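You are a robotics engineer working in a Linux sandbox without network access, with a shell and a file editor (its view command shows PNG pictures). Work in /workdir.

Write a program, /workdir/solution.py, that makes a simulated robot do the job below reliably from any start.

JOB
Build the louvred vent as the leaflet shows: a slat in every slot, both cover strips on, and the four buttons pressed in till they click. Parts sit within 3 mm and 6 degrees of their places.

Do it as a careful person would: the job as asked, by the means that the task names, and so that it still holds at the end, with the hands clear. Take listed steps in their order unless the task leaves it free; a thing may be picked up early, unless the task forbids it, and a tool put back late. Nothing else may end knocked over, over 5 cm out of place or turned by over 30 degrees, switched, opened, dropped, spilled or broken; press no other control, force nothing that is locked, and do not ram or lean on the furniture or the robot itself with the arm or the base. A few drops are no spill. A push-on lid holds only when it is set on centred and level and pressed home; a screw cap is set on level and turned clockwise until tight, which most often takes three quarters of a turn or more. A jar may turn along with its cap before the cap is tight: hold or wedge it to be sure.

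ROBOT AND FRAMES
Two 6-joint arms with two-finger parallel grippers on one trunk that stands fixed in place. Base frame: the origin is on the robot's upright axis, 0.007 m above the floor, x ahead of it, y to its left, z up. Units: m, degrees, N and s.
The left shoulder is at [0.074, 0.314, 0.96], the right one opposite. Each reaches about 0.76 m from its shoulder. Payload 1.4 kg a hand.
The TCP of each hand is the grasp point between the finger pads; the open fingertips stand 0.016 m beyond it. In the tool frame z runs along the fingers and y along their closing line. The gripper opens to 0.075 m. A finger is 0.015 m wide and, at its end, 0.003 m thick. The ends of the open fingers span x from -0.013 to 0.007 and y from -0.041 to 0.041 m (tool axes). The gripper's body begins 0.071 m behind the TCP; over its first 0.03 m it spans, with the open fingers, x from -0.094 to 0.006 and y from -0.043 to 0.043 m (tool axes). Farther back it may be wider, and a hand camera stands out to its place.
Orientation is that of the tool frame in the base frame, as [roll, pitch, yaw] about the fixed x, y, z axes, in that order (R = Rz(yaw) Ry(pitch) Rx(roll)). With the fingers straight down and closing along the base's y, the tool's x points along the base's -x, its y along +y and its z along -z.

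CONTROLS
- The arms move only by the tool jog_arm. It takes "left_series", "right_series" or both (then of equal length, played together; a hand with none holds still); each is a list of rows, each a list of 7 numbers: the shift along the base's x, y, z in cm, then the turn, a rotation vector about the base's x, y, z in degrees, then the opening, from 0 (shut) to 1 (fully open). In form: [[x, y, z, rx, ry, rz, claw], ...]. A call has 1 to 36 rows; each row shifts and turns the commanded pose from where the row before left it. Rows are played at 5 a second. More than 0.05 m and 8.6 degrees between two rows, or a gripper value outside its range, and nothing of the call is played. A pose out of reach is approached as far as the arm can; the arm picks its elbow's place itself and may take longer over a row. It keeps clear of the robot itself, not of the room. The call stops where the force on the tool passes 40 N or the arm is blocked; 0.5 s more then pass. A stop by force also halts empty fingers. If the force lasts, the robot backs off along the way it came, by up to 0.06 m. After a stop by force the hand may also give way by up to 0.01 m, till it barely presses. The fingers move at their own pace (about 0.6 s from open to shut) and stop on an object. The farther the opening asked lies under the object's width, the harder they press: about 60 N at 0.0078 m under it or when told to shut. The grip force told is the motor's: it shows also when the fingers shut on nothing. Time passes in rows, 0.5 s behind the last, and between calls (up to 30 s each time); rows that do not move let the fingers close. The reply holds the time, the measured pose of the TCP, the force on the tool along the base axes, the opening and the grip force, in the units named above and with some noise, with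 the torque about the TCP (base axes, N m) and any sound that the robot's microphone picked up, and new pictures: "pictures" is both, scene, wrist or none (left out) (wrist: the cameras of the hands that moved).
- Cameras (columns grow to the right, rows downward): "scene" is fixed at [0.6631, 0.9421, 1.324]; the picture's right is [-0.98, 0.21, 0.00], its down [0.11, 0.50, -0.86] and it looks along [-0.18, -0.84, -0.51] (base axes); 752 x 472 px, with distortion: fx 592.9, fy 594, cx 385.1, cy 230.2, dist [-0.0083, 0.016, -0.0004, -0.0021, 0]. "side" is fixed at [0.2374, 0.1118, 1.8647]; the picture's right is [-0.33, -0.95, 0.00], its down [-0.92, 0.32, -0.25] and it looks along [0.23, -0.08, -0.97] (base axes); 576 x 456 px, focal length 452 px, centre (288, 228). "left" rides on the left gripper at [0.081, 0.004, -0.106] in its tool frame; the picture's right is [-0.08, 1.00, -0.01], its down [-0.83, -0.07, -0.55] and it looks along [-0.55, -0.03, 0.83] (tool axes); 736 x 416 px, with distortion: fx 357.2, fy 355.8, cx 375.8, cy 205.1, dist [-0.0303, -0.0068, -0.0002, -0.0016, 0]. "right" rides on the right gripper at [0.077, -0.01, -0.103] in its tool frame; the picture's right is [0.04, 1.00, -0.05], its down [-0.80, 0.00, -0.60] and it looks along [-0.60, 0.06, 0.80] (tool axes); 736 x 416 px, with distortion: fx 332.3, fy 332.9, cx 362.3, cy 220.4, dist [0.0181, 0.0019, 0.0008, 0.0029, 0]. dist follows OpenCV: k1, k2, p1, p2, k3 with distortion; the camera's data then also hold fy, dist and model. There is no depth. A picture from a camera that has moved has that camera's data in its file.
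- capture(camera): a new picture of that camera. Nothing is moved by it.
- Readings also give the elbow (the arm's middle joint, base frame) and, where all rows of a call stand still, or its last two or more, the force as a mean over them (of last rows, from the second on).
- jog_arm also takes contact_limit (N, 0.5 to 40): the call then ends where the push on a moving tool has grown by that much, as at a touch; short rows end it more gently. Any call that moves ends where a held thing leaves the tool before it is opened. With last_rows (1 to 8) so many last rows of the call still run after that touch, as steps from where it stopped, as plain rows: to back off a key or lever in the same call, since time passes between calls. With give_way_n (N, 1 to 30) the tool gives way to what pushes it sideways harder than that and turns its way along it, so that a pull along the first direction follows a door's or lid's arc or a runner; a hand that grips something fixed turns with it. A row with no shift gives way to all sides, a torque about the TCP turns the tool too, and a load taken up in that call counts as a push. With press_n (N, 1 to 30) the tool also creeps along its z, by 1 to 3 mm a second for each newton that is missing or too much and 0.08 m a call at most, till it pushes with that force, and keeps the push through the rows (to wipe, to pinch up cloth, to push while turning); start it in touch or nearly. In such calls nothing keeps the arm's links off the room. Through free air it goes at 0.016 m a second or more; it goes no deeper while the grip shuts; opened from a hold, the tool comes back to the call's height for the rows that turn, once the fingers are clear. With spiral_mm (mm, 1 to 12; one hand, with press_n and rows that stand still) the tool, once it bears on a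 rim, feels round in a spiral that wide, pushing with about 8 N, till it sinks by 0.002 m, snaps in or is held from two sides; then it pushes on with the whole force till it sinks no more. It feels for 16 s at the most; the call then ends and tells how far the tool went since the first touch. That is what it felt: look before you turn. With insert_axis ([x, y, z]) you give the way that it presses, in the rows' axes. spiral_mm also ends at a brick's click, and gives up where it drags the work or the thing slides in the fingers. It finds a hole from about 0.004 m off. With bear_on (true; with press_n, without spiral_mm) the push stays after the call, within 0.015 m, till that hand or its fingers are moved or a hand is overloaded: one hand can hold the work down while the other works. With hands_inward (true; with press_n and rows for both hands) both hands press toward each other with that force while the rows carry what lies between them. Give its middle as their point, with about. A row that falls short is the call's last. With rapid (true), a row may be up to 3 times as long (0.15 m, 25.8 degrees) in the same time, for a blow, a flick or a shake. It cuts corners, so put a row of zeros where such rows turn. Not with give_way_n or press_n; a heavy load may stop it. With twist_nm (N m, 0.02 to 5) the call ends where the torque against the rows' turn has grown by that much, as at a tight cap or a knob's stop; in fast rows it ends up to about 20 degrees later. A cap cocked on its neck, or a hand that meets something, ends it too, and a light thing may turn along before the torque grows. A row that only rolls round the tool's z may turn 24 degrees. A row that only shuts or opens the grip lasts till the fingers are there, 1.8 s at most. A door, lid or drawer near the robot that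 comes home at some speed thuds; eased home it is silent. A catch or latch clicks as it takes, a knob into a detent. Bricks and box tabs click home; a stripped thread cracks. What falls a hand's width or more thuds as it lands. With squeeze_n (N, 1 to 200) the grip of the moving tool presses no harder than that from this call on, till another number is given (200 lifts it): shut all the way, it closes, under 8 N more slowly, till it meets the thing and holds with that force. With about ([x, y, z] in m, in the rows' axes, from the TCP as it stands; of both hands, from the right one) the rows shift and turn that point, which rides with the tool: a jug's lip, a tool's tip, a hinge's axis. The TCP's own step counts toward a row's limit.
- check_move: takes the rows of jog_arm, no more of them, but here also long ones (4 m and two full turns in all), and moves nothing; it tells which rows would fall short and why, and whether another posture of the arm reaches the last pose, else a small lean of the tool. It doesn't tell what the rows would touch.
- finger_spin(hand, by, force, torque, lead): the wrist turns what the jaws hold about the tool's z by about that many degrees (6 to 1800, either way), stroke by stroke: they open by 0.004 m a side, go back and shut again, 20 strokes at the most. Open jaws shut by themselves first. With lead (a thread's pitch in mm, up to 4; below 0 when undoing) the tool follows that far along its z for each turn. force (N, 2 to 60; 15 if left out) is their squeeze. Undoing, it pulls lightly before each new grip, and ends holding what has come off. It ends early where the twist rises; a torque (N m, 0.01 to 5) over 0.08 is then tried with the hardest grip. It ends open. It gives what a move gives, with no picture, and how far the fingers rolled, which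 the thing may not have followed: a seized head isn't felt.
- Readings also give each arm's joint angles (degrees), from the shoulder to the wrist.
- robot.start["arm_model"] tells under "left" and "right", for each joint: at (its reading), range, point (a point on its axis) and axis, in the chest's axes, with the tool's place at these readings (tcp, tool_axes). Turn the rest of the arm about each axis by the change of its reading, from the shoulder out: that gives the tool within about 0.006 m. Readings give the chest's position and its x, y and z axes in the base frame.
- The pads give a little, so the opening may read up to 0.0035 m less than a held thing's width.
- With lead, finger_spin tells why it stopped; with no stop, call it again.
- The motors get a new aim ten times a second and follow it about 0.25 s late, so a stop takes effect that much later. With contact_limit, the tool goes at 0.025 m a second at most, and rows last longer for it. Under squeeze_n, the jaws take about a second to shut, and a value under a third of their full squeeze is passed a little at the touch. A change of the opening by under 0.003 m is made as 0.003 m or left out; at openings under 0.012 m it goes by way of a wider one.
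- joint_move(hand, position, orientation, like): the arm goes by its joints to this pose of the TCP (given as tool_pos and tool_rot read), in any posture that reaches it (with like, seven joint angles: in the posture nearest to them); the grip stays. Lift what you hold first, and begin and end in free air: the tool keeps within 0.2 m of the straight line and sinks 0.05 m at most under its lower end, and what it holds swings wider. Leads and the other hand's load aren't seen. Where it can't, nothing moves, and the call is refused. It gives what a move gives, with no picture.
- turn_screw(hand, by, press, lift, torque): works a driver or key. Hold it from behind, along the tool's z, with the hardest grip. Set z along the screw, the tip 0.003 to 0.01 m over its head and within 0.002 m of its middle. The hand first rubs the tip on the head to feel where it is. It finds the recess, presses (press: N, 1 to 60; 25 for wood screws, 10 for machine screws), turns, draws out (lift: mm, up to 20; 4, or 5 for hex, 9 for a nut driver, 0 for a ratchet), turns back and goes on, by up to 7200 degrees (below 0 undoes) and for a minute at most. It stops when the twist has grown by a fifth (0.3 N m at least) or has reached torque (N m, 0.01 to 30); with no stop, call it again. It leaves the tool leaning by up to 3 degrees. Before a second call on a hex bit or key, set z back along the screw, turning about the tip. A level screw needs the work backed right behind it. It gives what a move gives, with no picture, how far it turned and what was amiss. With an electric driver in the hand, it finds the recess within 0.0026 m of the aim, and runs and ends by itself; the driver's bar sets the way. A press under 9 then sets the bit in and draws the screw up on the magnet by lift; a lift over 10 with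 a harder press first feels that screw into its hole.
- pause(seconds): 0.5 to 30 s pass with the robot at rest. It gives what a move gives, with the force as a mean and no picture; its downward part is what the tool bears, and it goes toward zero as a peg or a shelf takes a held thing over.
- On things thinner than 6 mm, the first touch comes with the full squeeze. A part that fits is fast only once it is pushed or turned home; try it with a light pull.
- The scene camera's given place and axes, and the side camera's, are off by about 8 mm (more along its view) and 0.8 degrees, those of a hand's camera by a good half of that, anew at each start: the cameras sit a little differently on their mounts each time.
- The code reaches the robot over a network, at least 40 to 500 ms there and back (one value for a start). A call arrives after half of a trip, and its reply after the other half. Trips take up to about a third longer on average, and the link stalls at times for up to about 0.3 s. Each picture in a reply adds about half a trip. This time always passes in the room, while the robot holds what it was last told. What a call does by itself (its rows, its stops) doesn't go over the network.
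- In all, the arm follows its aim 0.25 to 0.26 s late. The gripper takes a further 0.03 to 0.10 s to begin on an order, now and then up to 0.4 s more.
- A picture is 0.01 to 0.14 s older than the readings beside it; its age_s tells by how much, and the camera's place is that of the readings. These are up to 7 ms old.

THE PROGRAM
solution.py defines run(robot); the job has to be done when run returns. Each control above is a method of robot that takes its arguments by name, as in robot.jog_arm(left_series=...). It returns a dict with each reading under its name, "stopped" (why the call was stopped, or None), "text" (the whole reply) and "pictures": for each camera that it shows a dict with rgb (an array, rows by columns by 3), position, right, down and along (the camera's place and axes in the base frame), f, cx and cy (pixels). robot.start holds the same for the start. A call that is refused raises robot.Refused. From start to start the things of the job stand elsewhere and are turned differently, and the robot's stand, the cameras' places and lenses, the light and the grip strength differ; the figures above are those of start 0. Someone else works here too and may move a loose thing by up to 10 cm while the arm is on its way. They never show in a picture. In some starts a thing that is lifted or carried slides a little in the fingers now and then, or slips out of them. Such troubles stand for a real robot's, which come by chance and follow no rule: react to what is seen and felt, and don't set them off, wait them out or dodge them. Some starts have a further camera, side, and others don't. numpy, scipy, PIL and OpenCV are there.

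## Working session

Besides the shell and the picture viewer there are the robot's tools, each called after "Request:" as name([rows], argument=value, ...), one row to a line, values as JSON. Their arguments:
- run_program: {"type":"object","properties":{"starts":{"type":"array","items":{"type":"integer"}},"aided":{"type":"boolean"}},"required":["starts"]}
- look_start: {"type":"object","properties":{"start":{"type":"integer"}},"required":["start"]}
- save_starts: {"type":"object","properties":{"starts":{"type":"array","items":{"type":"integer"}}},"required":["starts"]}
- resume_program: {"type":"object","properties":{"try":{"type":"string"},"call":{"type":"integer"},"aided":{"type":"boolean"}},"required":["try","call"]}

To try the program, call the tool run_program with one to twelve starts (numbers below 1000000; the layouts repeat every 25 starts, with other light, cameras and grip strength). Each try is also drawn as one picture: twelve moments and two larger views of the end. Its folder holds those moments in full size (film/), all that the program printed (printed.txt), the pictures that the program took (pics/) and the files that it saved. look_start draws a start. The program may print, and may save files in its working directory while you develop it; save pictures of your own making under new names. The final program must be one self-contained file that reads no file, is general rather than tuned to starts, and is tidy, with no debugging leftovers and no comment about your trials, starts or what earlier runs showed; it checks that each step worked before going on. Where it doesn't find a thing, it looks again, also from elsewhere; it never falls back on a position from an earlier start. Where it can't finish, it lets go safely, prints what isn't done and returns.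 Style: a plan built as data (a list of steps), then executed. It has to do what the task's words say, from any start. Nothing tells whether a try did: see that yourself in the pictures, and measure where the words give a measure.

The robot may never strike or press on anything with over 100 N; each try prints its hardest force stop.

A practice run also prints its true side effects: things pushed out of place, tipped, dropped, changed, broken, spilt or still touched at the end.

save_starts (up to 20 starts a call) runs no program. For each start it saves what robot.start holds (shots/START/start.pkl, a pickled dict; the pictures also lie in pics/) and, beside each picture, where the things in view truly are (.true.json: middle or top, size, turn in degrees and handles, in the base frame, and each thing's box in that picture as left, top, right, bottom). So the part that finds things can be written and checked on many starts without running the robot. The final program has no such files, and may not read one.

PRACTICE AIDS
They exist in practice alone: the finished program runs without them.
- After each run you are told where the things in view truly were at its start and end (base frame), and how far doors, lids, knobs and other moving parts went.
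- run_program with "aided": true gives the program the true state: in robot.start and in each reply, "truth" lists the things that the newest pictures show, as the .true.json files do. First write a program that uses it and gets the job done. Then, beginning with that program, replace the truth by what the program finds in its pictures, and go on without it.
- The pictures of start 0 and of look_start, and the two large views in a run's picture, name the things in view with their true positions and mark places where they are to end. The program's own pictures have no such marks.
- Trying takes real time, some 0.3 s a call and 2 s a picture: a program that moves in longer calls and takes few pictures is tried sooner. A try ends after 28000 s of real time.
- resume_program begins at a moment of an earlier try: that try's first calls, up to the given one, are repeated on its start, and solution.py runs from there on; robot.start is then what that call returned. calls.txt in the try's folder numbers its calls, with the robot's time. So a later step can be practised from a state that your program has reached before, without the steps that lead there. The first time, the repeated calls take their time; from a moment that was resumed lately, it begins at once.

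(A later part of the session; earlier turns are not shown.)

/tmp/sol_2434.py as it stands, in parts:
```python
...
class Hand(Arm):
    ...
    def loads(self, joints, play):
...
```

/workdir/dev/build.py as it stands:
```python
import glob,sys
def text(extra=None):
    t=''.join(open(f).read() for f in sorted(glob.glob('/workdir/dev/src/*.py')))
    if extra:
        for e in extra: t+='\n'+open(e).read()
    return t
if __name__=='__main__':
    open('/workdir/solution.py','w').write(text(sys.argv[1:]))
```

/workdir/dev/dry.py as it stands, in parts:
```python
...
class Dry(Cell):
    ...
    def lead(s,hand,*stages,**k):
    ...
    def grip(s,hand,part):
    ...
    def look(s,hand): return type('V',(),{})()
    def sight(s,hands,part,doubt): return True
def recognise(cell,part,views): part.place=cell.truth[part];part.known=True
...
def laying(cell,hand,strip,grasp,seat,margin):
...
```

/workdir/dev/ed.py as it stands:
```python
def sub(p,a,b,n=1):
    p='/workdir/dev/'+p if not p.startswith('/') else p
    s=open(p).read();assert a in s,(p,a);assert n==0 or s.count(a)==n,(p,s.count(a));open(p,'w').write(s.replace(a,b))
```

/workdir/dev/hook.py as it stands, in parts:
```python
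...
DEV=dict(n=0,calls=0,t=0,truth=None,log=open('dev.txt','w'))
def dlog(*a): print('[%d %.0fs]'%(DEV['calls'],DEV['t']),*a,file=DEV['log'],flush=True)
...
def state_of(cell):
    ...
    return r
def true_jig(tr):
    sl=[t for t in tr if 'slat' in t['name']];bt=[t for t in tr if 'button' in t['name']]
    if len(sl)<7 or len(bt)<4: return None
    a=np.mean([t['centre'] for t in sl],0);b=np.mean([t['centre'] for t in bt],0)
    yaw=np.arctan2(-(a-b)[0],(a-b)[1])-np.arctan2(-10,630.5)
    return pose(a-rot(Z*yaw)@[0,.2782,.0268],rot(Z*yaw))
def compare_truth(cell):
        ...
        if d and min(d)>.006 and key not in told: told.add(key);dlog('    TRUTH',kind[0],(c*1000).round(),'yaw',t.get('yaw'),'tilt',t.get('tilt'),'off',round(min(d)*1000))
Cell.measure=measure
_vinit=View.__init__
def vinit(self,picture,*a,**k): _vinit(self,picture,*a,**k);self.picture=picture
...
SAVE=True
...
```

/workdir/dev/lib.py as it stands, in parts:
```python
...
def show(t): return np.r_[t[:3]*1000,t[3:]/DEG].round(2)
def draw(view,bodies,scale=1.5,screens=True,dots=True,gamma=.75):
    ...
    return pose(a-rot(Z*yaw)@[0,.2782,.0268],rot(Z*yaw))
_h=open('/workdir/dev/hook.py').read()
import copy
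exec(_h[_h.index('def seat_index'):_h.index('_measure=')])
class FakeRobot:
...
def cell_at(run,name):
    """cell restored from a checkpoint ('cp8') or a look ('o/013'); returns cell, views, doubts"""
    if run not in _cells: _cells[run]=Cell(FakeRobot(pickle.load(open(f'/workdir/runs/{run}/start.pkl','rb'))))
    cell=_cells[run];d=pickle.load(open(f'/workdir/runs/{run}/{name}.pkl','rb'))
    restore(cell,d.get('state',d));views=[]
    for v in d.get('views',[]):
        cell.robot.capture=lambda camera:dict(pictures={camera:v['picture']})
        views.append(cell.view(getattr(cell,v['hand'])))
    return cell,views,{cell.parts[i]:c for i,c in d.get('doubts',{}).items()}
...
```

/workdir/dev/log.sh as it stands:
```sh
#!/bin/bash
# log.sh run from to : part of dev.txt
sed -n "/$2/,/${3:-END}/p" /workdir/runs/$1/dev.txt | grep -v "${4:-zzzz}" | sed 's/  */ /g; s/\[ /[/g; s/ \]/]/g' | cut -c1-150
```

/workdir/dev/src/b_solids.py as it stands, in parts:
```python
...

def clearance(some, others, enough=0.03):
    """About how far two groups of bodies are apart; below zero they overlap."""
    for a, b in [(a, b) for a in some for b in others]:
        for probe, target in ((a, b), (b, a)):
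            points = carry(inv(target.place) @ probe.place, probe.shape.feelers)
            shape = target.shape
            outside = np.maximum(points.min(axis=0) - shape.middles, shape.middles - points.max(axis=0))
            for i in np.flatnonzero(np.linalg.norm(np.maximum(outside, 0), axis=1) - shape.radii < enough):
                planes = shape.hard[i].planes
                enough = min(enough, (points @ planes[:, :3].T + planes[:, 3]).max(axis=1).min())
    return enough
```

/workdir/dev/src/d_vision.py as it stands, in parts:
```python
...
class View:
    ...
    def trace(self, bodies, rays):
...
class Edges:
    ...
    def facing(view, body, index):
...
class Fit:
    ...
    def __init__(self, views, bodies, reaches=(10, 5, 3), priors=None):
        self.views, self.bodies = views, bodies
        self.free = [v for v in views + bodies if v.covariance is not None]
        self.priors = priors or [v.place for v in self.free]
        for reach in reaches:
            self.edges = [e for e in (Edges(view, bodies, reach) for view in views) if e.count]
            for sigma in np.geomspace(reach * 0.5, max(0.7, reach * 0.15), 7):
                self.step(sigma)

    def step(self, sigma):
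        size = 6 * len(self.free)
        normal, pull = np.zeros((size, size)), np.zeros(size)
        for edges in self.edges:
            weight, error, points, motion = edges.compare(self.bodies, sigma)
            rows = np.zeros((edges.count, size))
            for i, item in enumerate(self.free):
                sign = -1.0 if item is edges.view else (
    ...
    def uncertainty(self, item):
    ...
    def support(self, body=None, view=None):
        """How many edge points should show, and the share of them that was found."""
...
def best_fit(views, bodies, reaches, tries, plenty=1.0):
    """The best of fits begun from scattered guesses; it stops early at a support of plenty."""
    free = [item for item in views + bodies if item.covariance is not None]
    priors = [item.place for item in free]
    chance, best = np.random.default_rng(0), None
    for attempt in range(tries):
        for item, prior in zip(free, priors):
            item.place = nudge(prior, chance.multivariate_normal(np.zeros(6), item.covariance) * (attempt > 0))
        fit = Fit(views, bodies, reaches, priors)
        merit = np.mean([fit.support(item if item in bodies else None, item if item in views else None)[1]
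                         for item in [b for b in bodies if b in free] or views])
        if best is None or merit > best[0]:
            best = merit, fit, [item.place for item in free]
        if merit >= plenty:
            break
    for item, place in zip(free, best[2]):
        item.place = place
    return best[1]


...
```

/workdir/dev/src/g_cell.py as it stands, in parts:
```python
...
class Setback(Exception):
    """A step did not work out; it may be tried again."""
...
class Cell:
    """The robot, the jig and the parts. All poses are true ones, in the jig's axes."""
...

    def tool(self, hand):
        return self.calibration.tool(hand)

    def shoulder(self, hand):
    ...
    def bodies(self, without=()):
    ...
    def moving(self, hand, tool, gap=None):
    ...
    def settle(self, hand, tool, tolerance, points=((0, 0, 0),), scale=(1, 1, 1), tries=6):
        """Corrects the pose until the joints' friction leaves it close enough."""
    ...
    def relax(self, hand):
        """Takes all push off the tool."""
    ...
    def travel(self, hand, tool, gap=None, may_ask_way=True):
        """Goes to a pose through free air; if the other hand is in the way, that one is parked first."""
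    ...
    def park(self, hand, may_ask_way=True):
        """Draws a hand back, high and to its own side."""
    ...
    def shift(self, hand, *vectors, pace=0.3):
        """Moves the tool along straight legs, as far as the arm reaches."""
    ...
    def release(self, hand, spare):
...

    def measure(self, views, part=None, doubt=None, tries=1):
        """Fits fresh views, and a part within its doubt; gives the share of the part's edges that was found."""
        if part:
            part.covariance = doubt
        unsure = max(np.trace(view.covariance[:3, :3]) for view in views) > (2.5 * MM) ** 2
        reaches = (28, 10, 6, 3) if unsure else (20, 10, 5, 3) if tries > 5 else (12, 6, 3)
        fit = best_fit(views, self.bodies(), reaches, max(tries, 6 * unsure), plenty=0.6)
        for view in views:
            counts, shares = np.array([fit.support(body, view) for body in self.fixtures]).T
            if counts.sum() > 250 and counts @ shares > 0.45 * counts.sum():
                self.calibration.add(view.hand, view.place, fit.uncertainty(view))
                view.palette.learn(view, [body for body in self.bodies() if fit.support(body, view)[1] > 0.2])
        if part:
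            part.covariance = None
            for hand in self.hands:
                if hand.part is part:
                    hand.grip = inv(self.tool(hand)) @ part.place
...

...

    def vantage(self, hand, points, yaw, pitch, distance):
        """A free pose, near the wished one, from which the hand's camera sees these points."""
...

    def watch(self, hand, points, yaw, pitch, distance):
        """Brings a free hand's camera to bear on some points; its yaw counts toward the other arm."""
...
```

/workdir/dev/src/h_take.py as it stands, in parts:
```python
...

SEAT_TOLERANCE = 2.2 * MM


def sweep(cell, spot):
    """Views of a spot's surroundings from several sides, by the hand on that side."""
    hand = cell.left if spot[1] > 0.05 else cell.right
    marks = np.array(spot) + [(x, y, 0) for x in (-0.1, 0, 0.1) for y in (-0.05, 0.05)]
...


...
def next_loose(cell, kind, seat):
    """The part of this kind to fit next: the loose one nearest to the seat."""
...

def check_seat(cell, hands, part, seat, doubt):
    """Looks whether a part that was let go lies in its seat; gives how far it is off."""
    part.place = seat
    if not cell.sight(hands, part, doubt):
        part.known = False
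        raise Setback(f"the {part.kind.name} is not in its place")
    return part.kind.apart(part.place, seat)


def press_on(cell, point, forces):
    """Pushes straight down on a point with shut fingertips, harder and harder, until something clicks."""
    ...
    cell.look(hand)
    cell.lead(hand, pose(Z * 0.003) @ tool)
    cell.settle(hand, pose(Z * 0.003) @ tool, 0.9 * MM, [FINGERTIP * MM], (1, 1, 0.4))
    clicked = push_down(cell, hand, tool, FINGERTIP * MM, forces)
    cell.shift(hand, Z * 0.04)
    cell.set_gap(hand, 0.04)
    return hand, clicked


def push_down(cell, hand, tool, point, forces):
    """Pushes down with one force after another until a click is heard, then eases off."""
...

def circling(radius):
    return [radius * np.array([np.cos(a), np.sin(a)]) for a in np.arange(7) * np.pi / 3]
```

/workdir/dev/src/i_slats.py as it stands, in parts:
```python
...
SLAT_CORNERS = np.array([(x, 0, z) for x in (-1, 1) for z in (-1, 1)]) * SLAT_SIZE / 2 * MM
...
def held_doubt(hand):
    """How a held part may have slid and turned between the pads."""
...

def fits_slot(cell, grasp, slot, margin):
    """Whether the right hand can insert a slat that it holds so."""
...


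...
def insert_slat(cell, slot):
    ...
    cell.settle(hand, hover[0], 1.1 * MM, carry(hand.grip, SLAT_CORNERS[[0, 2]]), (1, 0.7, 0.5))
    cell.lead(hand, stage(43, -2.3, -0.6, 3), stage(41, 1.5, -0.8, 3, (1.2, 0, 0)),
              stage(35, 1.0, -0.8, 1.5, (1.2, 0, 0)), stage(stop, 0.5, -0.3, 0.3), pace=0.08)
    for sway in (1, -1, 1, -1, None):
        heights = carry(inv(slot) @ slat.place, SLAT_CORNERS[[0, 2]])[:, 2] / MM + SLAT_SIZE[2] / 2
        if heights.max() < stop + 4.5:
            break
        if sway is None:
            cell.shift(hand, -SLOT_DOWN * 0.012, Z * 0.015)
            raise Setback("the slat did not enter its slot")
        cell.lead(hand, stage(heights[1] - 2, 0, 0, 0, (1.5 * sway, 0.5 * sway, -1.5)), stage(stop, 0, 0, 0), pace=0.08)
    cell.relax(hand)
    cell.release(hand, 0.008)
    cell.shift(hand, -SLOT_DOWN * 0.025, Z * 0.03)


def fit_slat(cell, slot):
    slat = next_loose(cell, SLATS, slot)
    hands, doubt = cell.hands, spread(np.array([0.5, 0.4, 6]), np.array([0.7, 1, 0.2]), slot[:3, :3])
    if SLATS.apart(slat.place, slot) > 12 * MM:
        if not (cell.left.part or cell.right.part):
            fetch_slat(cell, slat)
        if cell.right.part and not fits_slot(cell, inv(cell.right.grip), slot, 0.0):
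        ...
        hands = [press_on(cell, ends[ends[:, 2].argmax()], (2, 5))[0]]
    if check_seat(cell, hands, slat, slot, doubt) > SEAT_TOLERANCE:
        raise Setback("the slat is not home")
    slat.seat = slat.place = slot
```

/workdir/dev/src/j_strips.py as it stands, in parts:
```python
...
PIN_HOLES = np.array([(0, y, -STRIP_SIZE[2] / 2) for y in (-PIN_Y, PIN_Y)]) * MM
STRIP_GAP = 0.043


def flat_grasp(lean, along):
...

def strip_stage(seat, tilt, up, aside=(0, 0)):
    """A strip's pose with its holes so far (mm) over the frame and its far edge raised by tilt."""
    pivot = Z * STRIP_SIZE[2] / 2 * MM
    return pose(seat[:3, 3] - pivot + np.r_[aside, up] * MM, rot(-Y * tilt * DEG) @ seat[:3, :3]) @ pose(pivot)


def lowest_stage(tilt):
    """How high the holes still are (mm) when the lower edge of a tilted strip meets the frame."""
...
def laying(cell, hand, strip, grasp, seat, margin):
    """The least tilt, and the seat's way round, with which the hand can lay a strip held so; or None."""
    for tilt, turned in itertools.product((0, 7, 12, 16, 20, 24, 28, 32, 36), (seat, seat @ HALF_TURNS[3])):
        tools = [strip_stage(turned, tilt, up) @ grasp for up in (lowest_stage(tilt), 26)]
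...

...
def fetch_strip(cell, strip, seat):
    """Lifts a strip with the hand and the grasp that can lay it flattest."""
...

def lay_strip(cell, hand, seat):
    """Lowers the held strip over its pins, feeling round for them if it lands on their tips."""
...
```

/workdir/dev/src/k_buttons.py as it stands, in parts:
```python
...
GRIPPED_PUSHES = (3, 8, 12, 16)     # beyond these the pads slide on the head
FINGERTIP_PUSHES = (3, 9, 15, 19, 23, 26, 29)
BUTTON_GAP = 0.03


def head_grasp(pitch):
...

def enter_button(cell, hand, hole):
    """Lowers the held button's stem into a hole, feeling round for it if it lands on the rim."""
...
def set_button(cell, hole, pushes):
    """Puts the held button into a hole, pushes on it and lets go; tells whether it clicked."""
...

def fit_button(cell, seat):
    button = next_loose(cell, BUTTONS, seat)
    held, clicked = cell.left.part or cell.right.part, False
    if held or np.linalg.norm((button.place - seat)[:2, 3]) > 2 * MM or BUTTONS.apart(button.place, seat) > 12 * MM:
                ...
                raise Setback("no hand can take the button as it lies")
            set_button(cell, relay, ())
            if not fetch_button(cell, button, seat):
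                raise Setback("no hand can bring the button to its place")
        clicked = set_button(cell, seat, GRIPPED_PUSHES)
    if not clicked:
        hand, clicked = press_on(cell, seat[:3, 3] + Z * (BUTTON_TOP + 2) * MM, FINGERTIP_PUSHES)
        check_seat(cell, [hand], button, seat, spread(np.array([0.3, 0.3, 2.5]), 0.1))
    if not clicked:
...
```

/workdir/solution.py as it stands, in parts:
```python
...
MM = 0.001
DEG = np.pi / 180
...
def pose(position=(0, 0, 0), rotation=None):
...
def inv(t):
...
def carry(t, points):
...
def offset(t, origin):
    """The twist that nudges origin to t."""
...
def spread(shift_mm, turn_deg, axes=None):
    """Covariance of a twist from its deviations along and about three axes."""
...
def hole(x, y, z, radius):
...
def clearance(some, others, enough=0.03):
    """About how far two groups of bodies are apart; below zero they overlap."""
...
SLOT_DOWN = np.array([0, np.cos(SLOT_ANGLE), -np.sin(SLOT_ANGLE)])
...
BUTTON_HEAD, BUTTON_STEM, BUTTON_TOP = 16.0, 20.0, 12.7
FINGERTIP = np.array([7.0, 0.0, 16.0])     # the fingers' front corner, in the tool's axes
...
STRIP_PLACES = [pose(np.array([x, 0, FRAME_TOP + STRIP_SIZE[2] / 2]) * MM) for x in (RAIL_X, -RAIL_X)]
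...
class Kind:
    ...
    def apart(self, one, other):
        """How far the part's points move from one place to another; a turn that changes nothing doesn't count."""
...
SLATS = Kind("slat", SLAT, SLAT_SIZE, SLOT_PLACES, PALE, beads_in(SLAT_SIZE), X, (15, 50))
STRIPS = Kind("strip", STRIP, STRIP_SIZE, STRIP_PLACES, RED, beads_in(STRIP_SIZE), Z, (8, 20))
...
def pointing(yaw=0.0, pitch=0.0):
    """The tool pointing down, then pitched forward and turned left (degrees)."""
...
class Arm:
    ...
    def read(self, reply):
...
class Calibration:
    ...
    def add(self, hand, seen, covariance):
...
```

View /workdir/start0/pics/000_scene.png

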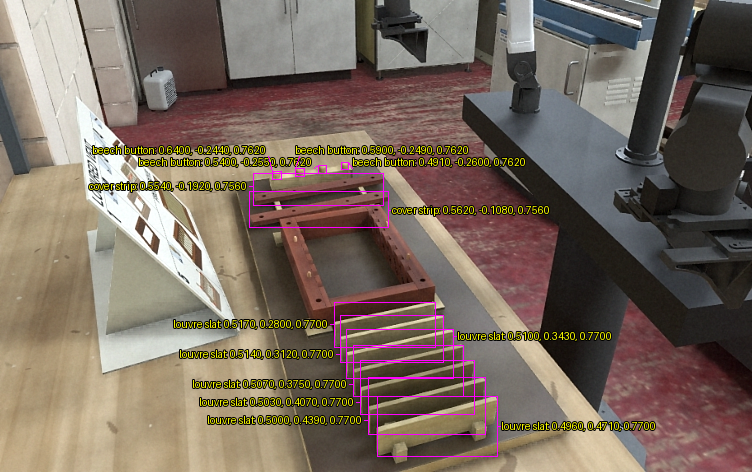

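```bash
cd /workdir && cp -r dev/src /tmp/src_bak_020 && python3 - <<'E'
exec(open('dev/ed.py').read())
# Fit keeps its result
sub('src/d_vision.py','''                self.step(sigma)

    def step(self, sigma):''','''                self.step(sigma)
        self.places = [item.place for item in self.free]

    def put(self, places):
        for item, place in zip(self.free, places):
            item.place = place
        return self

    def step(self, sigma):''')
sub('src/d_vision.py','''            best = merit, fit, [item.place for item in free]
        if merit >= plenty:
            break
    for item, place in zip(free, best[2]):
        item.place = place
    return best[1]
''','''            best = merit, fit
        if merit >= plenty:
            break
    return best[1].put(best[1].places)
''')
s=open('dev/src/g_cell.py').read()
a=s.index('    def measure(self');b=s.index('    def vantage(self')
s=s[:a]+'''    def fitted(self, views, tries=1):
        unsure = max(np.trace(view.covariance[:3, :3]) for view in views) > (2.5 * MM) ** 2
        reaches = (28, 10, 6, 3) if unsure else (20, 10, 5, 3) if tries > 5 else (12, 6, 3)
        return best_fit(views, self.bodies(), reaches, max(tries, 6 * unsure), plenty=0.6)

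    def learn(self, fit):
        """Improves the calibration and the palettes from the views that match the fixtures well."""
        for view in fit.views:
            counts, shares = np.array([fit.support(body, view) for body in self.fixtures]).T
            if counts.sum() > 250 and counts @ shares > 0.45 * counts.sum():
                self.calibration.add(view.hand, view.place, fit.uncertainty(view))
                view.palette.learn(view, [body for body in self.bodies() if fit.support(body, view)[1] > 0.2])

    def look(self, hand):
        view = self.view(hand)
        self.learn(self.fitted([view]))
        return view

    def sight(self, hands, part, doubt, *guesses):
        """Looks for a part where it should be and might be, more widely if need be; tells whether it is there."""
        views, expected, found = [self.view(hand) for hand in hands], part.place, []
        for scale, tries in ((1, 4), (3, 16)):
            for guess in (expected, *guesses):
                part.place, part.covariance = guess, doubt * scale ** 2
                fit = self.fitted(views, tries)
                count, share = fit.support(part)
                found.append((share * min(1, count / 12) - 0.03 * (scale - 1), fit.put(fit.priors)))
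            merit, fit = max(found, key=lambda entry: entry[0])
            if merit > 0.45:
                break
        self.learn(fit.put(fit.places))
        part.place, part.covariance = part.place if merit > 0.3 else expected, None
        for hand in self.hands:
            if hand.part is part:
                hand.grip = inv(self.tool(hand)) @ part.place
        return merit > 0.3

'''+s[b:]
open('dev/src/g_cell.py','w').write(s)

sub('src/g_cell.py','''    def tool(self, hand):
        return self.calibration.tool(hand)
''','''    def holder(self):
        return next((hand for hand in self.hands if hand.part), None)

    def tool(self, hand):
        return self.calibration.tool(hand)
''')

# check_seat
s=open('dev/src/h_take.py').read()
a=s.index('def check_seat');b=s.index('def press_on')
s=s[:a]+'''def check_seat(cell, hands, part, seat, doubt):
    """Looks for a part that was let go: in its seat, and where it was left."""
    left, part.place = part.place, seat
    if not cell.sight(hands, part, doubt, left):
        part.known = False
        raise Setback(f"the {part.kind.name} is not in its place")


'''+s[b:]
s=s[:s.index('\n\ndef circling')]
s=s.replace('SEAT_TOLERANCE = 2.2 * MM\n\n\n','')
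open('dev/src/h_take.py','w').write(s)
sub('src/h_take.py','''    cell.lead(hand, pose(Z * 0.003) @ tool)
    cell.settle(hand, pose(Z * 0.003) @ tool, 0.9 * MM, [FINGERTIP * MM], (1, 1, 0.4))
    clicked = push_down(cell, hand, tool, FINGERTIP * MM, forces)
    cell.shift(hand, Z * 0.04)
''','''    try:
        cell.lead(hand, pose(Z * 0.003) @ tool)
        cell.settle(hand, pose(Z * 0.003) @ tool, 0.9 * MM, [FINGERTIP * MM], (1, 1, 0.4))
        clicked = push_down(cell, hand, tool, FINGERTIP * MM, forces)
    finally:
        cell.shift(hand, Z * 0.04)
''')

# slats
s=open('dev/src/i_slats.py').read()
a=s.index('    cell.lead(hand, stage(43');b=s.index('def fit_slat')
s=s[:a]+'''    try:
        cell.lead(hand, stage(43, -2.3, -0.6, 3), stage(41, 1.5, -0.8, 3, (1.2, 0, 0)),
                  stage(35, 1.0, -0.8, 1.5, (1.2, 0, 0)), stage(stop, 0.5, -0.3, 0.3), pace=0.08)
        for sway in (1, -1, 1, -1, None):
            heights = slat_heights(slat.place, slot)
            if heights.max() < stop + 4.5:
                break
            if sway is None:
                raise Setback("the slat did not enter its slot")
            shove = stage(heights[1] - 2, 0, 0, 0, (1.5 * sway, 0.5 * sway, -1.5))
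            cell.lead(hand, shove, stage(stop, 0, 0, 0), pace=0.08)
        cell.relax(hand)
        cell.release(hand, 0.008)
    finally:
        way_out = np.clip(52 - slat_heights(slat.place, slot).min(), 5, 40) if hand.part else 25
        cell.shift(hand, -SLOT_DOWN * way_out * MM, Z * 0.03)


'''+s[b:]
open('dev/src/i_slats.py','w').write(s)
sub('src/i_slats.py','''def fits_slot(''','''def slat_heights(place, slot):
    """How far (mm) a slat's near and far end are up the slot from their homes."""
    ends = carry(inv(slot) @ place, SLAT_CORNERS[[0, 2]] * X)
    return ends[ends[:, 0].argsort(), 2] / MM


def fits_slot(''')
sub('src/i_slats.py','''        if not (cell.left.part or cell.right.part):
''','''        if not cell.holder():
''')
sub('src/i_slats.py','''    if check_seat(cell, hands, slat, slot, doubt) > SEAT_TOLERANCE:
''','''    check_seat(cell, hands, slat, slot, doubt)
    if slat_heights(slat.place, slot).max() > 1.8 or SLATS.apart(slat.place, slot) > 5 * MM:
''')

# strips
s=open('dev/src/j_strips.py').read()
a=s.index('def lay_strip')
s=s[:a]+'''def pin_offsets(place, seat):
    """Where (mm) the mouths of a strip's two pin holes are from the feet of their pins."""
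    mouths = carry(place, PIN_HOLES * [1, np.sign(place[1, 1]), np.sign(place[2, 2])])
    return (mouths - carry(seat, PIN_HOLES)) / MM


def lay_strip(cell, hand, seat):
    """Sets the tilted strip down a little short of its place and slides it on till its holes catch on the pins."""
    strip, other = hand.part, cell.other(hand)

    def stage(up, ahead=0.0, push=(0, 0, 0)):
        return strip_stage(turned, tilt, up, ahead) @ inv(hand.grip), np.array(push), hand.grip[:3, 3]

    def way():
        found = (laying(cell, hand, strip, inv(hand.grip), seat, 3 * DEG)
                 or laying(cell, hand, strip, inv(hand.grip), seat, 0.5 * DEG))
        if not found:
            put_down(cell, hand)
            raise Setback("the strip has slid in the fingers")
        return found

    def sight():
        if not cell.sight(cell.hands, strip, held_doubt(hand)):
            raise Setback("the strip in the hand was not made out")

    cell.park(other)
    tilt, turned = way()
    cell.travel(hand, stage(24)[0])
    marks = carry(seat, [(0, y * other.side, z) for y in (0.02, 0.055, 0.09, 0.13) for z in (0.006, 0.03)])
    cell.watch(other, marks, 45, 15, 0.2)
    for _ in range(3):
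        sight()
        tilt, turned = way()
        low, hover = lowest_stage(tilt), stage(14, -SHORT_OF_PINS)
        cell.lead(hand, hover)
        cell.settle(hand, hover[0], 1.0 * MM, carry(hand.grip, PIN_HOLES), (0.7, 1, 0.3))
        try:
            cell.lead(hand, stage(9, -SHORT_OF_PINS), stage(8, -SHORT_OF_PINS, (0, 0, -1.5)),
                      stage(low, 0, (2.5, 0, -1.5)), stage(low, 0, (0.7, 0, -2)), pace=0.08, rest=2)
            sight()
            offsets = pin_offsets(strip.place, seat)
            if np.linalg.norm(offsets[:, :2], axis=1).max() < 1.5 and offsets[:, 2].max() < max(low + 1.2, 7.5):
                cell.lead(hand, (cell.tool(hand), (0.3, 0, -0.3), hand.grip[:3, 3]), pace=0.3)
                return cell.release(hand, 0.01)
        finally:
            cell.shift(hand, Z * 0.015, Z * (0.003 if hand.part else 0.03))
    raise Setback("the strip did not go over its pins")


def fit_strip(cell, seat):
    strip, hands = next_loose(cell, STRIPS, seat), cell.hands
    offsets = pin_offsets(strip.place, seat)
    if cell.holder() or np.linalg.norm(offsets[:, :2], axis=1).max() > 2 or offsets[:, 2].max() > 9:
        if not cell.holder():
            fetch_strip(cell, strip, seat)
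        lay_strip(cell, cell.holder(), seat)
    else:
        hands = [press_on(cell, carry(seat, PIN_HOLES[offsets[:, 2].argmax()] * (1, 0.6, -1)), (3, 6))[0]]
    check_seat(cell, hands, strip, seat, spread(1.0, np.array([0.5, 3, 0.5])))
    if np.linalg.norm(pin_offsets(strip.place, seat), axis=1).max() > 1.8 or abs(strip.place[2, 0]) > 6 * DEG:
        raise Setback("the strip is not home")
    strip.seat = strip.place = seat
'''
s=s.replace('STRIP_GAP = 0.043\n','STRIP_GAP = 0.043\nSHORT_OF_PINS = 2.0\n')
s=s.replace('def strip_stage(seat, tilt, up, aside=(0, 0)):','def strip_stage(seat, tilt, up, ahead=0.0):').replace('np.r_[aside, up] * MM','np.array([ahead, 0, up]) * MM')
s=s.replace('(0, 7, 12, 16, 20, 24, 28, 32, 36)','(8, 12, 16, 20, 24, 28, 32, 36)')
open('dev/src/j_strips.py','w').write(s)

# buttons
s=open('dev/src/k_buttons.py').read()
a=s.index('def enter_button');b=s.index('def fit_button')
s=s[:a]+'''def set_button(cell, hand, hole, pushes):
    """Lowers the held button into a hole, pushes on it and lets go; tells whether it clicked.

    If its stem lands on the rim, it is lifted and aimed anew.
    """
    button = hand.part

    def stage(up, push=0.0):
        return pose(Z * up * MM) @ turned @ inv(hand.grip), -Z * push, hand.grip[:3, 3]

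    def way():
        found = facing(cell, hand, button, hole, inv(hand.grip), 0.0)
        if found is None:
            raise Setback("the button has slid in the fingers")
        return found

    turned = way()
    cell.park(cell.other(hand))
    cell.travel(hand, stage(30)[0])
    for _ in range(5):
        if not cell.sight([hand], button, held_doubt(hand) / 2):
            raise Setback("the button in the hand was not made out")
        turned = way()
        hover = stage(BUTTON_STEM + 3)
        cell.lead(hand, hover)
        cell.settle(hand, hover[0], 1.0 * MM, carry(hand.grip, [-Z * BUTTON_STEM * MM]), (1, 1, 0.4))
        try:
            cell.lead(hand, stage(16), stage(12, 1.5), pace=0.08, rest=2)
            if button.place[2, 3] - hole[2, 3] > 15 * MM:
                continue
            clicked = push_down(cell, hand, stage(1)[0], hand.grip[:3, 3], pushes)
            cell.relax(hand)
            cell.release(hand, 0.012)
        finally:
            rise = hole[2, 3] + 0.03 - button.place[2, 3] if hand.part else 0.045
            cell.shift(hand, Z * rise / 2, Z * rise / 2)
        check_seat(cell, [hand], button, hole, BUTTON_DOUBT)
        return clicked
    raise Setback("the button did not enter its hole")


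'''+s[b:]
s=s.replace('BUTTON_GAP = 0.03\n','BUTTON_GAP = 0.03\nBUTTON_DOUBT = spread(np.array([0.3, 0.3, 2.5]), 0.1)\n')
s=s.replace("check_seat(cell, [hand], button, seat, spread(np.array([0.3, 0.3, 2.5]), 0.1))","check_seat(cell, [hand], button, seat, BUTTON_DOUBT)")
s=s.replace("held, clicked = cell.left.part or cell.right.part, False","held, clicked = cell.holder(), False")
s=s.replace("set_button(cell, relay, ())","set_button(cell, cell.holder(), relay, [0])").replace("set_button(cell, seat, GRIPPED_PUSHES)","set_button(cell, cell.holder(), seat, GRIPPED_PUSHES)")
open('dev/src/k_buttons.py','w').write(s)

# put_down
s=open('dev/src/h_take.py').read()
a=s.index('def check_seat')
s=s[:a]+'''def put_down(cell, hand):
    """Lets go of the held part low over the board, where there is room and it falls the least."""
    part, choices = hand.part, []
    cell.park(cell.other(hand))
    obstacles = cell.obstacles(hand)
    for spot, yaw, pitch in itertools.product(FREE_SPOTS, range(-30, 121, 30), range(-10, 60, 5)):
        turn = pointing(-yaw * hand.side, pitch) @ hand.grip[:3, :3]
        height = 0.001 - (part.shape.feelers @ turn[2]).min()
        choices.append((height, pose(spot + Z * height, turn) @ inv(hand.grip)))
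    for _, tool in sorted(choices, key=lambda entry: entry[0]):
        if clearance(cell.moving(hand, tool, hand.width + 0.012), obstacles) > -0.001 and cell.reaches(hand, tool):
            break
    else:
        raise Setback(f"there is no place to put the {part.kind.name} down")
    cell.travel(hand, pose(Z * 0.03) @ tool)
    cell.lead(hand, tool)
    part.known = False
    cell.release(hand, 0.012)
    cell.shift(hand, Z * 0.02, Z * 0.04)


'''+s[a:]
s=s.replace('''parts

def sweep''','''parts

FREE_SPOTS = np.array([(-10, -205, 8), (-10, -270, 8)] + [(-135, y, 0) for y in range(-300, 301, 100)]) * MM


def sweep''')
open('dev/src/h_take.py','w').write(s)

# hook
s=open('dev/hook.py').read()
a=s.index('_measure=');b=s.index('def true_jig')
s=s[:a]+'''_measure=None
_view,_learn,_sight=Cell.view,Cell.learn,Cell.sight
def view_(self,hand):
    DEV['state']=pickle.dumps(state_of(self));return _view(self,hand)
def sight_(self,hands,part,doubt,*guesses):
    DEV['sight']=(part,part.place,doubt,guesses)
    try: return _sight(self,hands,part,doubt,*guesses)
    finally: DEV['sight']=None
def learn_(self,fit):
    os.makedirs('o',exist_ok=True);views=fit.views
    part,b,doubt,guesses=DEV.get('sight') or (None,None,None,())
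    DEV['n']+=1;n=DEV['n']
    if SAVE: pickle.dump(dict(state=pickle.loads(DEV['state']),views=[dict(hand=v.hand.name,picture=dict(v.picture,rgb=cv2.imencode('.png',v.picture['rgb'])[1])) for v in views],doubts={self.parts.index(part):doubt} if part else {},guesses=guesses),open('o/%03d.pkl'%n,'wb'))
    for v,c0 in zip(views,fit.priors):
        c,s=fit.support(None,v);dlog(' look',n,v.hand.name,c,round(s,2),show(offset(v.place,c0)))
        cv2.imwrite('o/%03d%s.jpg'%(n,v.hand.name[0]),draw(v,fit.bodies)[...,::-1],[1,88])
    if part and part in fit.free: dlog('   ',part.kind.name,[(fit.support(part,v)[0],round(float(fit.support(part,v)[1]),2)) for v in views],'moved',show(offset(inv(b)@part.place,np.eye(4))),'sd',show(np.sqrt(np.diag(fit.uncertainty(part))))[:3])
    if part and part.kind is STRIPS and abs(part.place[1,3])<.03: dlog('    pins',pin_offsets(part.place,STRIP_PLACES[int(part.place[0,3]<0)]).ravel().round(1),'tilt',round(np.degrees(np.arcsin(abs(part.place[2,0]))),1))
    _learn(self,fit);compare_truth(self)
Cell.view,Cell.learn,Cell.sight=view_,learn_,sight_
'''+s[b:]
s=s.replace('Cell.measure=measure\n','')
open('dev/hook.py','w').write(s)
sub('lib.py',"        cell.robot.capture=","        if v['picture']['rgb'].ndim<3: v['picture']['rgb']=cv2.imdecode(v['picture']['rgb'],1)\n        cell.robot.capture=")
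E
python3 dev/build.py dev/hook.py && python3 -c "
import ast;ast.parse(open('/workdir/solution.py').read())"; df -h /workdir | tail -1; du -sh runs; sed -i 's/def sight(s,hands,part,doubt): return True/def sight(s,hands,part,doubt,*g): return True/' dev/dry.py; python3 -m cProfile -s cumtime dev/dry.py 2 2 | head -40
```

```text
/dev/vda        252G  2.8G   79G   4% /
1.2G	runs
2 ok [] sim 631 cpu 62 worst 4 button 3 set_button ('r', 12, -39, 39) []
         31690846 function calls (31339372 primitive calls) in 63.995 seconds

   Ordered by: cumulative time

   ncalls  tottime  percall  cumtime  percall filename:lineno(function)
    391/1    0.010    0.000   63.996   63.996 {built-in method builtins.exec}
        1    0.000    0.000   63.996   63.996 dry.py:1(<module>)
        1    0.000    0.000   62.068   62.068 dry.py:46(dry_run)
        1    0.000    0.000   62.068   62.068 sol_2957.py:1872(carry_out)
       16    0.000    0.000   62.067    3.879 dry.py:48(f)
       71    0.002    0.000   50.170    0.707 sol_2957.py:1156(travel)
     4109    8.501    0.002   47.530    0.012 sol_2957.py:200(clearance)
       71    0.005    0.000   40.539    0.571 sol_2957.py:1141(best_route)
       96    0.053    0.001   40.025    0.417 sol_2957.py:1129(room_along)
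        7    0.000    0.000   36.566    5.224 sol_2957.py:1612(fit_slat)
  1990256   26.759    0.000   26.759    0.000 {method 'reduce' of 'numpy.ufunc' objects}
        7    0.001    0.000   20.459    2.923 sol_2957.py:1549(hand_over)
   721285    0.320    0.000   18.318    0.000 {method 'max' of 'numpy.ndarray' objects}
   721370    0.189    0.000   17.997    0.000 _methods.py:41(_amax)
       22    0.000    0.000   15.967    0.726 sol_2957.py:1286(watch)
        7    0.001    0.000   12.833    1.833 sol_2957.py:1575(insert_slat)
        2    0.000    0.000   10.611    5.306 sol_2957.py:1737(fit_strip)
      202    0.029    0.000    9.415    0.047 dry.py:16(send)
   701578    0.303    0.000    8.669    0.000 {method 'min' of 'numpy.ndarray' objects}
   701663    0.179    0.000    8.366    0.000 _methods.py:45(_amin)
     1876    0.052    0.000    7.878    0.004 sol_2957.py:925(joints_for)
        2    0.000    0.000    7.278    3.639 sol_2957.py:1694(lay_strip)
        4    0.000    0.000    6.826    1.707 sol_2957.py:1832(fit_button)
       13    0.001    0.000    6.621    0.509 sol_2957.py:1391(take)
     1338    0.007    0.000    6.407    0.005 sol_2957.py:1035(reaches)
     2812    0.008    0.000    6.398    0.002 sol_2957.py:1036(<genexpr>)
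     1377    0.002    0.000    6.398    0.005 {built-in method builtins.all}
       22    0.021    0.001    6.116    0.278 sol_2957.py:1263(vantage)
    10188    0.027    0.000    6.003    0.001 sol_2957.py:900(error_at)
     4221    0.685    0.000    5.986    0.001 sol_2957.py:787(solve)
    10196    0.180    0.000    5.808    0.001 sol_2957.py:883(influences)
    30410    0.185    0.000    5.681    0.000 sol_2957.py:774(jacobian)
    49245    2.512    0.000    5.287    0.000 sol_2957.py:761(chain)
        1    0.000    0.000    4.006    4.006 sol_2957.py:1317(survey)
```

```bash
cd /workdir && python3 - <<'E'
exec(open('dev/ed.py').read())
sub('src/b_solids.py','''            points = carry(inv(target.place) @ probe.place, probe.shape.feelers)
            shape = target.shape
            outside = np.maximum(points.min(axis=0) - shape.middles, shape.middles - points.max(axis=0))
''','''            shape, between = target.shape, inv(target.place) @ probe.place
            points = between[:3, :3] @ probe.shape.feelers.T + between[:3, 3:]
            outside = np.maximum(points.min(axis=1) - shape.middles, shape.middles - points.max(axis=1))
''')
sub('src/b_solids.py',"(points @ planes[:, :3].T + planes[:, 3]).max(axis=1).min()","(planes[:, :3] @ points + planes[:, 3:]).max(axis=0).min()")
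sub('src/b_solids.py',"owner\n\n\n\ndef clearance","owner\n\n\ndef clearance")
sub('src/b_solids.py',"for a, b in [(a, b) for a in some for b in others]:","for a, b in itertools.product(some, others):")
E
python3 dev/dry.py 2 2; python3 dev/build.py dev/hook.py
```

```text
2 ok [] sim 631 cpu 24 worst 4 button 3 set_button ('r', 12, -39, 39) []
```

Request:
run_program(starts=[0,1,3,4], aided=true)

```text
start 0: the program ran to its end; ended at 1042 s after 486 calls; force stops 0; side effects: none; picture: runs/020_start0/film.png
truly, at the start (base frame, m): louvre slat middle [0.496, 0.471, 0.77], turned 96.0 degrees; louvre slat middle [0.5, 0.439, 0.77], turned 96.0 degrees; louvre slat middle [0.503, 0.407, 0.77], turned 96.0 degrees; louvre slat middle [0.507, 0.375, 0.77], turned 96.0 degrees; louvre slat middle [0.51, 0.343, 0.77], turned 96.0 degrees; louvre slat middle [0.514, 0.312, 0.77], turned 96.0 degrees; louvre slat middle [0.517, 0.28, 0.77], turned 96.0 degrees; cover strip middle [0.562, -0.108, 0.756], turned -170.0 degrees; cover strip middle [0.554, -0.192, 0.756], turned -170.0 degrees; beech button middle [0.491, -0.26, 0.762], turned 94.0 degrees; beech button middle [0.54, -0.255, 0.762], turned -25.0 degrees; beech button middle [0.59, -0.249, 0.762], turned -38.0 degrees; beech button middle [0.64, -0.244, 0.762], turned -54.0 degrees
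truly, at the end (base frame, m): louvre slat middle [0.526, 0.194, 0.765], turned -84.0 degrees; louvre slat middle [0.529, 0.162, 0.765], turned -84.0 degrees; louvre slat middle [0.533, 0.13, 0.765], turned -84.0 degrees; louvre slat middle [0.537, 0.098, 0.765], turned -84.0 degrees; louvre slat middle [0.54, 0.067, 0.765], turned -84.0 degrees; louvre slat middle [0.544, 0.035, 0.765], turned -84.0 degrees; louvre slat middle [0.547, 0.003, 0.765], turned -84.0 degrees; cover strip middle [0.618, 0.108, 0.79], turned 96.0 degrees; cover strip middle [0.455, 0.09, 0.79], turned -84.0 degrees; beech button middle [0.442, 0.207, 0.791], turned 140.0 degrees; beech button middle [0.468, -0.028, 0.791], turned 4.0 degrees; beech button middle [0.631, -0.01, 0.791], turned -9.0 degrees; beech button middle [0.605, 0.225, 0.791], turned 1.0 degrees; louvre frame middle [0.537, 0.099, 0.768], turned -84.0 degrees
button 1: the button did not enter its hole
button 2: the button did not enter its hole
LEFT []

start 1: the program ran to its end; ended at 911 s after 421 calls; force stops 0; side effects: none; picture: runs/020_start1/film.png
truly, at the start (base frame, m): louvre slat middle [0.519, 0.424, 0.778], turned 97.0 degrees; louvre slat middle [0.523, 0.392, 0.778], turned 97.0 degrees; louvre slat middle [0.527, 0.36, 0.778], turned 97.0 degrees; louvre slat middle [0.53, 0.329, 0.778], turned 97.0 degrees; louvre slat middle [0.534, 0.297, 0.778], turned 97.0 degrees; louvre slat middle [0.538, 0.265, 0.778], turned 97.0 degrees; louvre slat middle [0.541, 0.233, 0.778], turned -83.0 degrees; cover strip middle [0.583, -0.149, 0.764], turned -170.0 degrees; cover strip middle [0.584, -0.238, 0.764], turned -178.0 degrees; beech button middle [0.518, -0.307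, 0.77], turned -171.0 degrees; beech button middle [0.567, -0.301, 0.77], turned -170.0 degrees; beech button middle [0.617, -0.296, 0.77], turned 24.0 degrees; beech button middle [0.667, -0.29, 0.77], turned 36.0 degrees
truly, at the end (base frame, m): louvre slat middle [0.551, 0.148, 0.773], turned -83.0 degrees; louvre slat middle [0.555, 0.116, 0.773], turned -83.0 degrees; louvre slat middle [0.559, 0.084, 0.773], turned -83.0 degrees; louvre slat middle [0.562, 0.052, 0.773], turned -83.0 degrees; louvre slat middle [0.565, 0.021, 0.773], turned -83.0 degrees; louvre slat middle [0.57, -0.011, 0.773], turned -83.0 degrees; louvre slat middle [0.573, -0.043, 0.773], turned 97.0 degrees; cover strip middle [0.644, 0.062, 0.798], turned -84.0 degrees; cover strip middle [0.48, 0.043, 0.798], turned -83.0 degrees; beech button middle [0.467, 0.16, 0.799], turned -121.0 degrees; beech button middle [0.494, -0.074, 0.799], turned -142.0 degrees; beech button middle [0.657, -0.055, 0.799], turned 47.0 degrees; beech button middle [0.63, 0.179, 0.799], turned 90.0 degrees
slat 3: the slat is not home
LEFT []

start 3: the program ran to its end; ended at 148 s after 69 calls; force stops 0; side effects: none; picture: runs/020_start3/film.png
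truly, at the start (base frame, m): louvre slat middle [0.538, 0.421, 0.782], turned 95.0 degrees; louvre slat middle [0.541, 0.389, 0.782], turned 95.0 degrees; louvre slat middle [0.543, 0.357, 0.782], turned 95.0 degrees; louvre slat middle [0.546, 0.325, 0.782], turned 95.0 degrees; louvre slat middle [0.548, 0.293, 0.782], turned 95.0 degrees; louvre slat middle [0.551, 0.262, 0.782], turned 95.0 degrees; louvre slat middle [0.553, 0.23, 0.782], turned 95.0 degrees; cover strip middle [0.589, -0.136, 0.768], turned -178.0 degrees; cover strip middle [0.567, -0.207, 0.768], turned -174.0 degrees; beech button middle [0.511, -0.309, 0.774], turned -23.0 degrees; beech button middle [0.56, -0.305, 0.774], turned 89.0 degrees; beech button middle [0.61, -0.302, 0.774], turned 57.0 degrees; beech button middle [0.66, -0.298, 0.774], turned 18.0 degrees
truly, at the end (base frame, m): louvre slat middle [0.538, 0.421, 0.782], turned 95.0 degrees; louvre slat middle [0.541, 0.389, 0.782], turned 95.0 degrees; louvre slat middle [0.543, 0.357, 0.782], turned 95.0 degrees; louvre slat middle [0.546, 0.325, 0.782], turned 95.0 degrees; louvre slat middle [0.548, 0.293, 0.782], turned 95.0 degrees; louvre slat middle [0.551, 0.262, 0.782], turned 95.0 degrees; louvre slat middle [0.582, -0.057, 0.792], turned -82.0 degrees; cover strip middle [0.589, -0.136, 0.768], turned -178.0 degrees; cover strip middle [0.567, -0.207, 0.768], turned -174.0 degrees; beech button middle [0.511, -0.309, 0.774], turned -23.0 degrees; beech button middle [0.56, -0.305, 0.774], turned 89.0 degrees; beech button middle [0.61, -0.302, 0.774], turned 57.0 degrees; beech button middle [0.66, -0.298, 0.774], turned 18.0 degrees; louvre frame middle [0.568, 0.048, 0.78], turned -86.0 degrees; louvre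 jig board middle [0.558, 0.047, 0.756], turned -85.0 degrees; green t-shirt middle [0.717, 0.06, 0.698], its own corners (two of the hem, then the upper outer ends) [[0.371, -0.217, 0.698], [0.332, 0.279, 0.698], [0.871, 0.435, 0.697], [0.927, -0.287, 0.697]], the middle of its top edge [1.029, 0.085, 0.698], 100% lying open
slat 1: the slat is not home
slat 1: no hand can take the slat as it lies
slat 1: no hand can take the slat as it lies
slat 1: no hand can take the slat as it lies
LEFT ['slat 1', 'slat 2', 'slat 3', 'slat 4', 'slat 5', 'slat 6', 'slat 7', 'cover strip 1', 'cover strip 2', 'button 1', 'button 2', 'button 3', 'button 4', 'clear the hands']

start 4: the program ran to its end; ended at 655 s after 302 calls; force stops 0; side effects: louvre slat1 is still touched; picture: runs/020_start4/film.png
truly, at the start (base frame, m): louvre slat middle [0.565, 0.384, 0.775], turned 88.0 degrees; louvre slat middle [0.564, 0.352, 0.775], turned 88.0 degrees; louvre slat middle [0.563, 0.32, 0.775], turned 88.0 degrees; louvre slat middle [0.562, 0.288, 0.775], turned 88.0 degrees; louvre slat middle [0.561, 0.256, 0.775], turned 88.0 degrees; louvre slat middle [0.56, 0.224, 0.775], turned 88.0 degrees; louvre slat middle [0.559, 0.192, 0.775], turned 88.0 degrees; cover strip middle [0.514, -0.187, 0.761], turned -168.0 degrees; cover strip middle [0.545, -0.266, 0.761], turned -177.0 degrees; beech button middle [0.458, -0.339, 0.767], turned -58.0 degrees; beech button middle [0.508, -0.341, 0.767], turned 73.0 degrees; beech button middle [0.558, -0.342, 0.767], turned -1.0 degrees; beech button middle [0.608, -0.344, 0.767], turned -94.0 degrees
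truly, at the end (base frame, m): louvre slat middle [0.55, 0.106, 0.774], turned -94.0 degrees; louvre slat middle [0.564, 0.086, 0.851], turned -88.0 degrees; louvre slat middle [0.548, 0.042, 0.774], turned -94.0 degrees; louvre slat middle [0.547, 0.01, 0.774], turned -94.0 degrees; louvre slat middle [0.546, -0.022, 0.774], turned -94.0 degrees; louvre slat middle [0.545, -0.054, 0.774], turned -94.0 degrees; louvre slat middle [0.544, -0.086, 0.774], turned -94.0 degrees; cover strip middle [0.514, -0.187, 0.761], turned -168.0 degrees; cover strip middle [0.545, -0.266, 0.761], turned -177.0 degrees; beech button middle [0.458, -0.339, 0.767], turned -58.0 degrees; beech button middle [0.508, -0.341, 0.767], turned 73.0 degrees; beech button middle [0.558, -0.342, 0.767], turned -1.0 degrees; beech button middle [0.608, -0.344, 0.767], turned -94.0 degrees; louvre frame middle [0.547, 0.01, 0.777], turned -92.0 degrees; louvre jig board middle [0.543, 0.011, 0.749], turned -92.0 degrees; louvre leaflet middle [0.883, -0.029, 0.86], turned -109.0 degrees
slat 7: the slat is not home
slat 7: the slat did not enter its slot
slat 7: the slat did not enter its slot
slat 7: the slat did not enter its slot
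LEFT ['slat 7', 'cover strip 1', 'cover strip 2', 'button 1', 'button 2', 'button 3', 'button 4', 'clear the hands']
```

```bash
cd /workdir && dev/log.sh 020_start3 "STEP 2 slat 1 ck 3" "ck 5"; ls runs/020_start3/o | tail -8
```

```text
[38 75s] STEP 2 slat 1 ck 3
[40 82s] look 16 left 1550 0.67 [0.36 -0.06 0.06 -0. 0.05 -0.01]
[40 82s] slat [(125, 0.84)] moved [0.35 -0.88 -0.08 -1.69 -0.18 0.03] sd [1.39 0.13 1.04]
[41 86s] lead l take err [-1.3 -1. -1.9 0.2 0.2 0.1] gap 23.7
[42 87s] lead l settle err [0.4 0.2 -0. 0. -0. -0.3] gap 23.7
[43 88s] grip left True 6.0
[47 106s] lead r hand_over err [-0.6 0.7 -1.6 0.1 -0. -0.] gap 60.1
[49 106s] look 17 left 895 0.66 [0.69 0.14 -0.95 0.04 0.09 0.01]
[49 106s] look 17 right 674 0.55 [0.01 -1.04 -0.92 0. -0.08 0.15]
[49 106s] slat [(81, 0.71), (82, 0.69)] moved [2.43 -0.76 1.36 0.05 0.62 -0.48] sd [1.04 0.68 0.2]
[49 106s] TRUTH slat [-41. -34. 175.] yaw 151.0 tilt 90 off 9
[50 109s] lead r hand_over err [-0.7 0.5 -0.9 -0.1 0.2 0.1] gap 29.9
[51 111s] grip right True 6.0
[57 124s] look 18 left 626 0.68 [0.44 0.15 -0.32 -0.01 -0.09 0.08]
[57 124s] look 18 right 1119 0.67 [-0.45 0.14 0.06 -0.13 0. -0.04]
[57 124s] slat [(73, 0.5), (63, 0.7)] moved [-3.17 -0.04 4.21 0.1 -2.12 -0.19] sd [0.37 0.47 0.44]
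[58 128s] lead r insert_slat err [-0.6 -0.9 -1. -0.1 0.3 -0.2] gap 6.0
[59 129s] lead r settle err [1.5 -0.3 -0. -0.1 -0.3 0.] gap 6.0
[60 130s] lead r settle err [-1.8 -0.6 -3.6 -0.1 0.4 -0.] gap 6.0
[61 131s] lead r settle err [-0.9 -0.5 -2.2 -0.1 0.2 -0.] gap 6.0
[62 132s] lead r settle err [-0.1 -0.2 0.7 -0.1 0.2 -0.] gap 6.0
[63 139s] lead r insert_slat err [4.1 -0.7 4.6 0.2 -1. -0.1] gap 6.0
[64 142s] lead r insert_slat err [5.4 0.8 3.2 0.3 -1.7 0.1] gap 6.0
[69 147s] look 19 left 792 0.65 [0.25 0.24 -0.13 0.04 -0.05 0.01]
[69 147s] look 19 right 1018 0.65 [0.07 -1.41 0.06 -0.1 -0.03 -0.24]
[69 147s] slat [(23, 0.48), (43, 0.49)] moved [0.02 0.04 -30.1 0.04 -2.68 -0.28] sd [1.49 0.99 1.08]
[69 147s] TRUTH slat [6. -106. 37.] yaw -82.0 tilt 128 off 47
[69 147s] TROUBLE Setback('the slat is not home')
[69 147s] STEP 2 slat 1 ck 4
[69 147s] TROUBLE Setback('no hand can take the slat as it lies')
[69 147s] STEP 2 slat 1 ck 5
017l.jpg
017r.jpg
018.pkl
018l.jpg
018r.jpg
019.pkl
019l.jpg
019r.jpg
```

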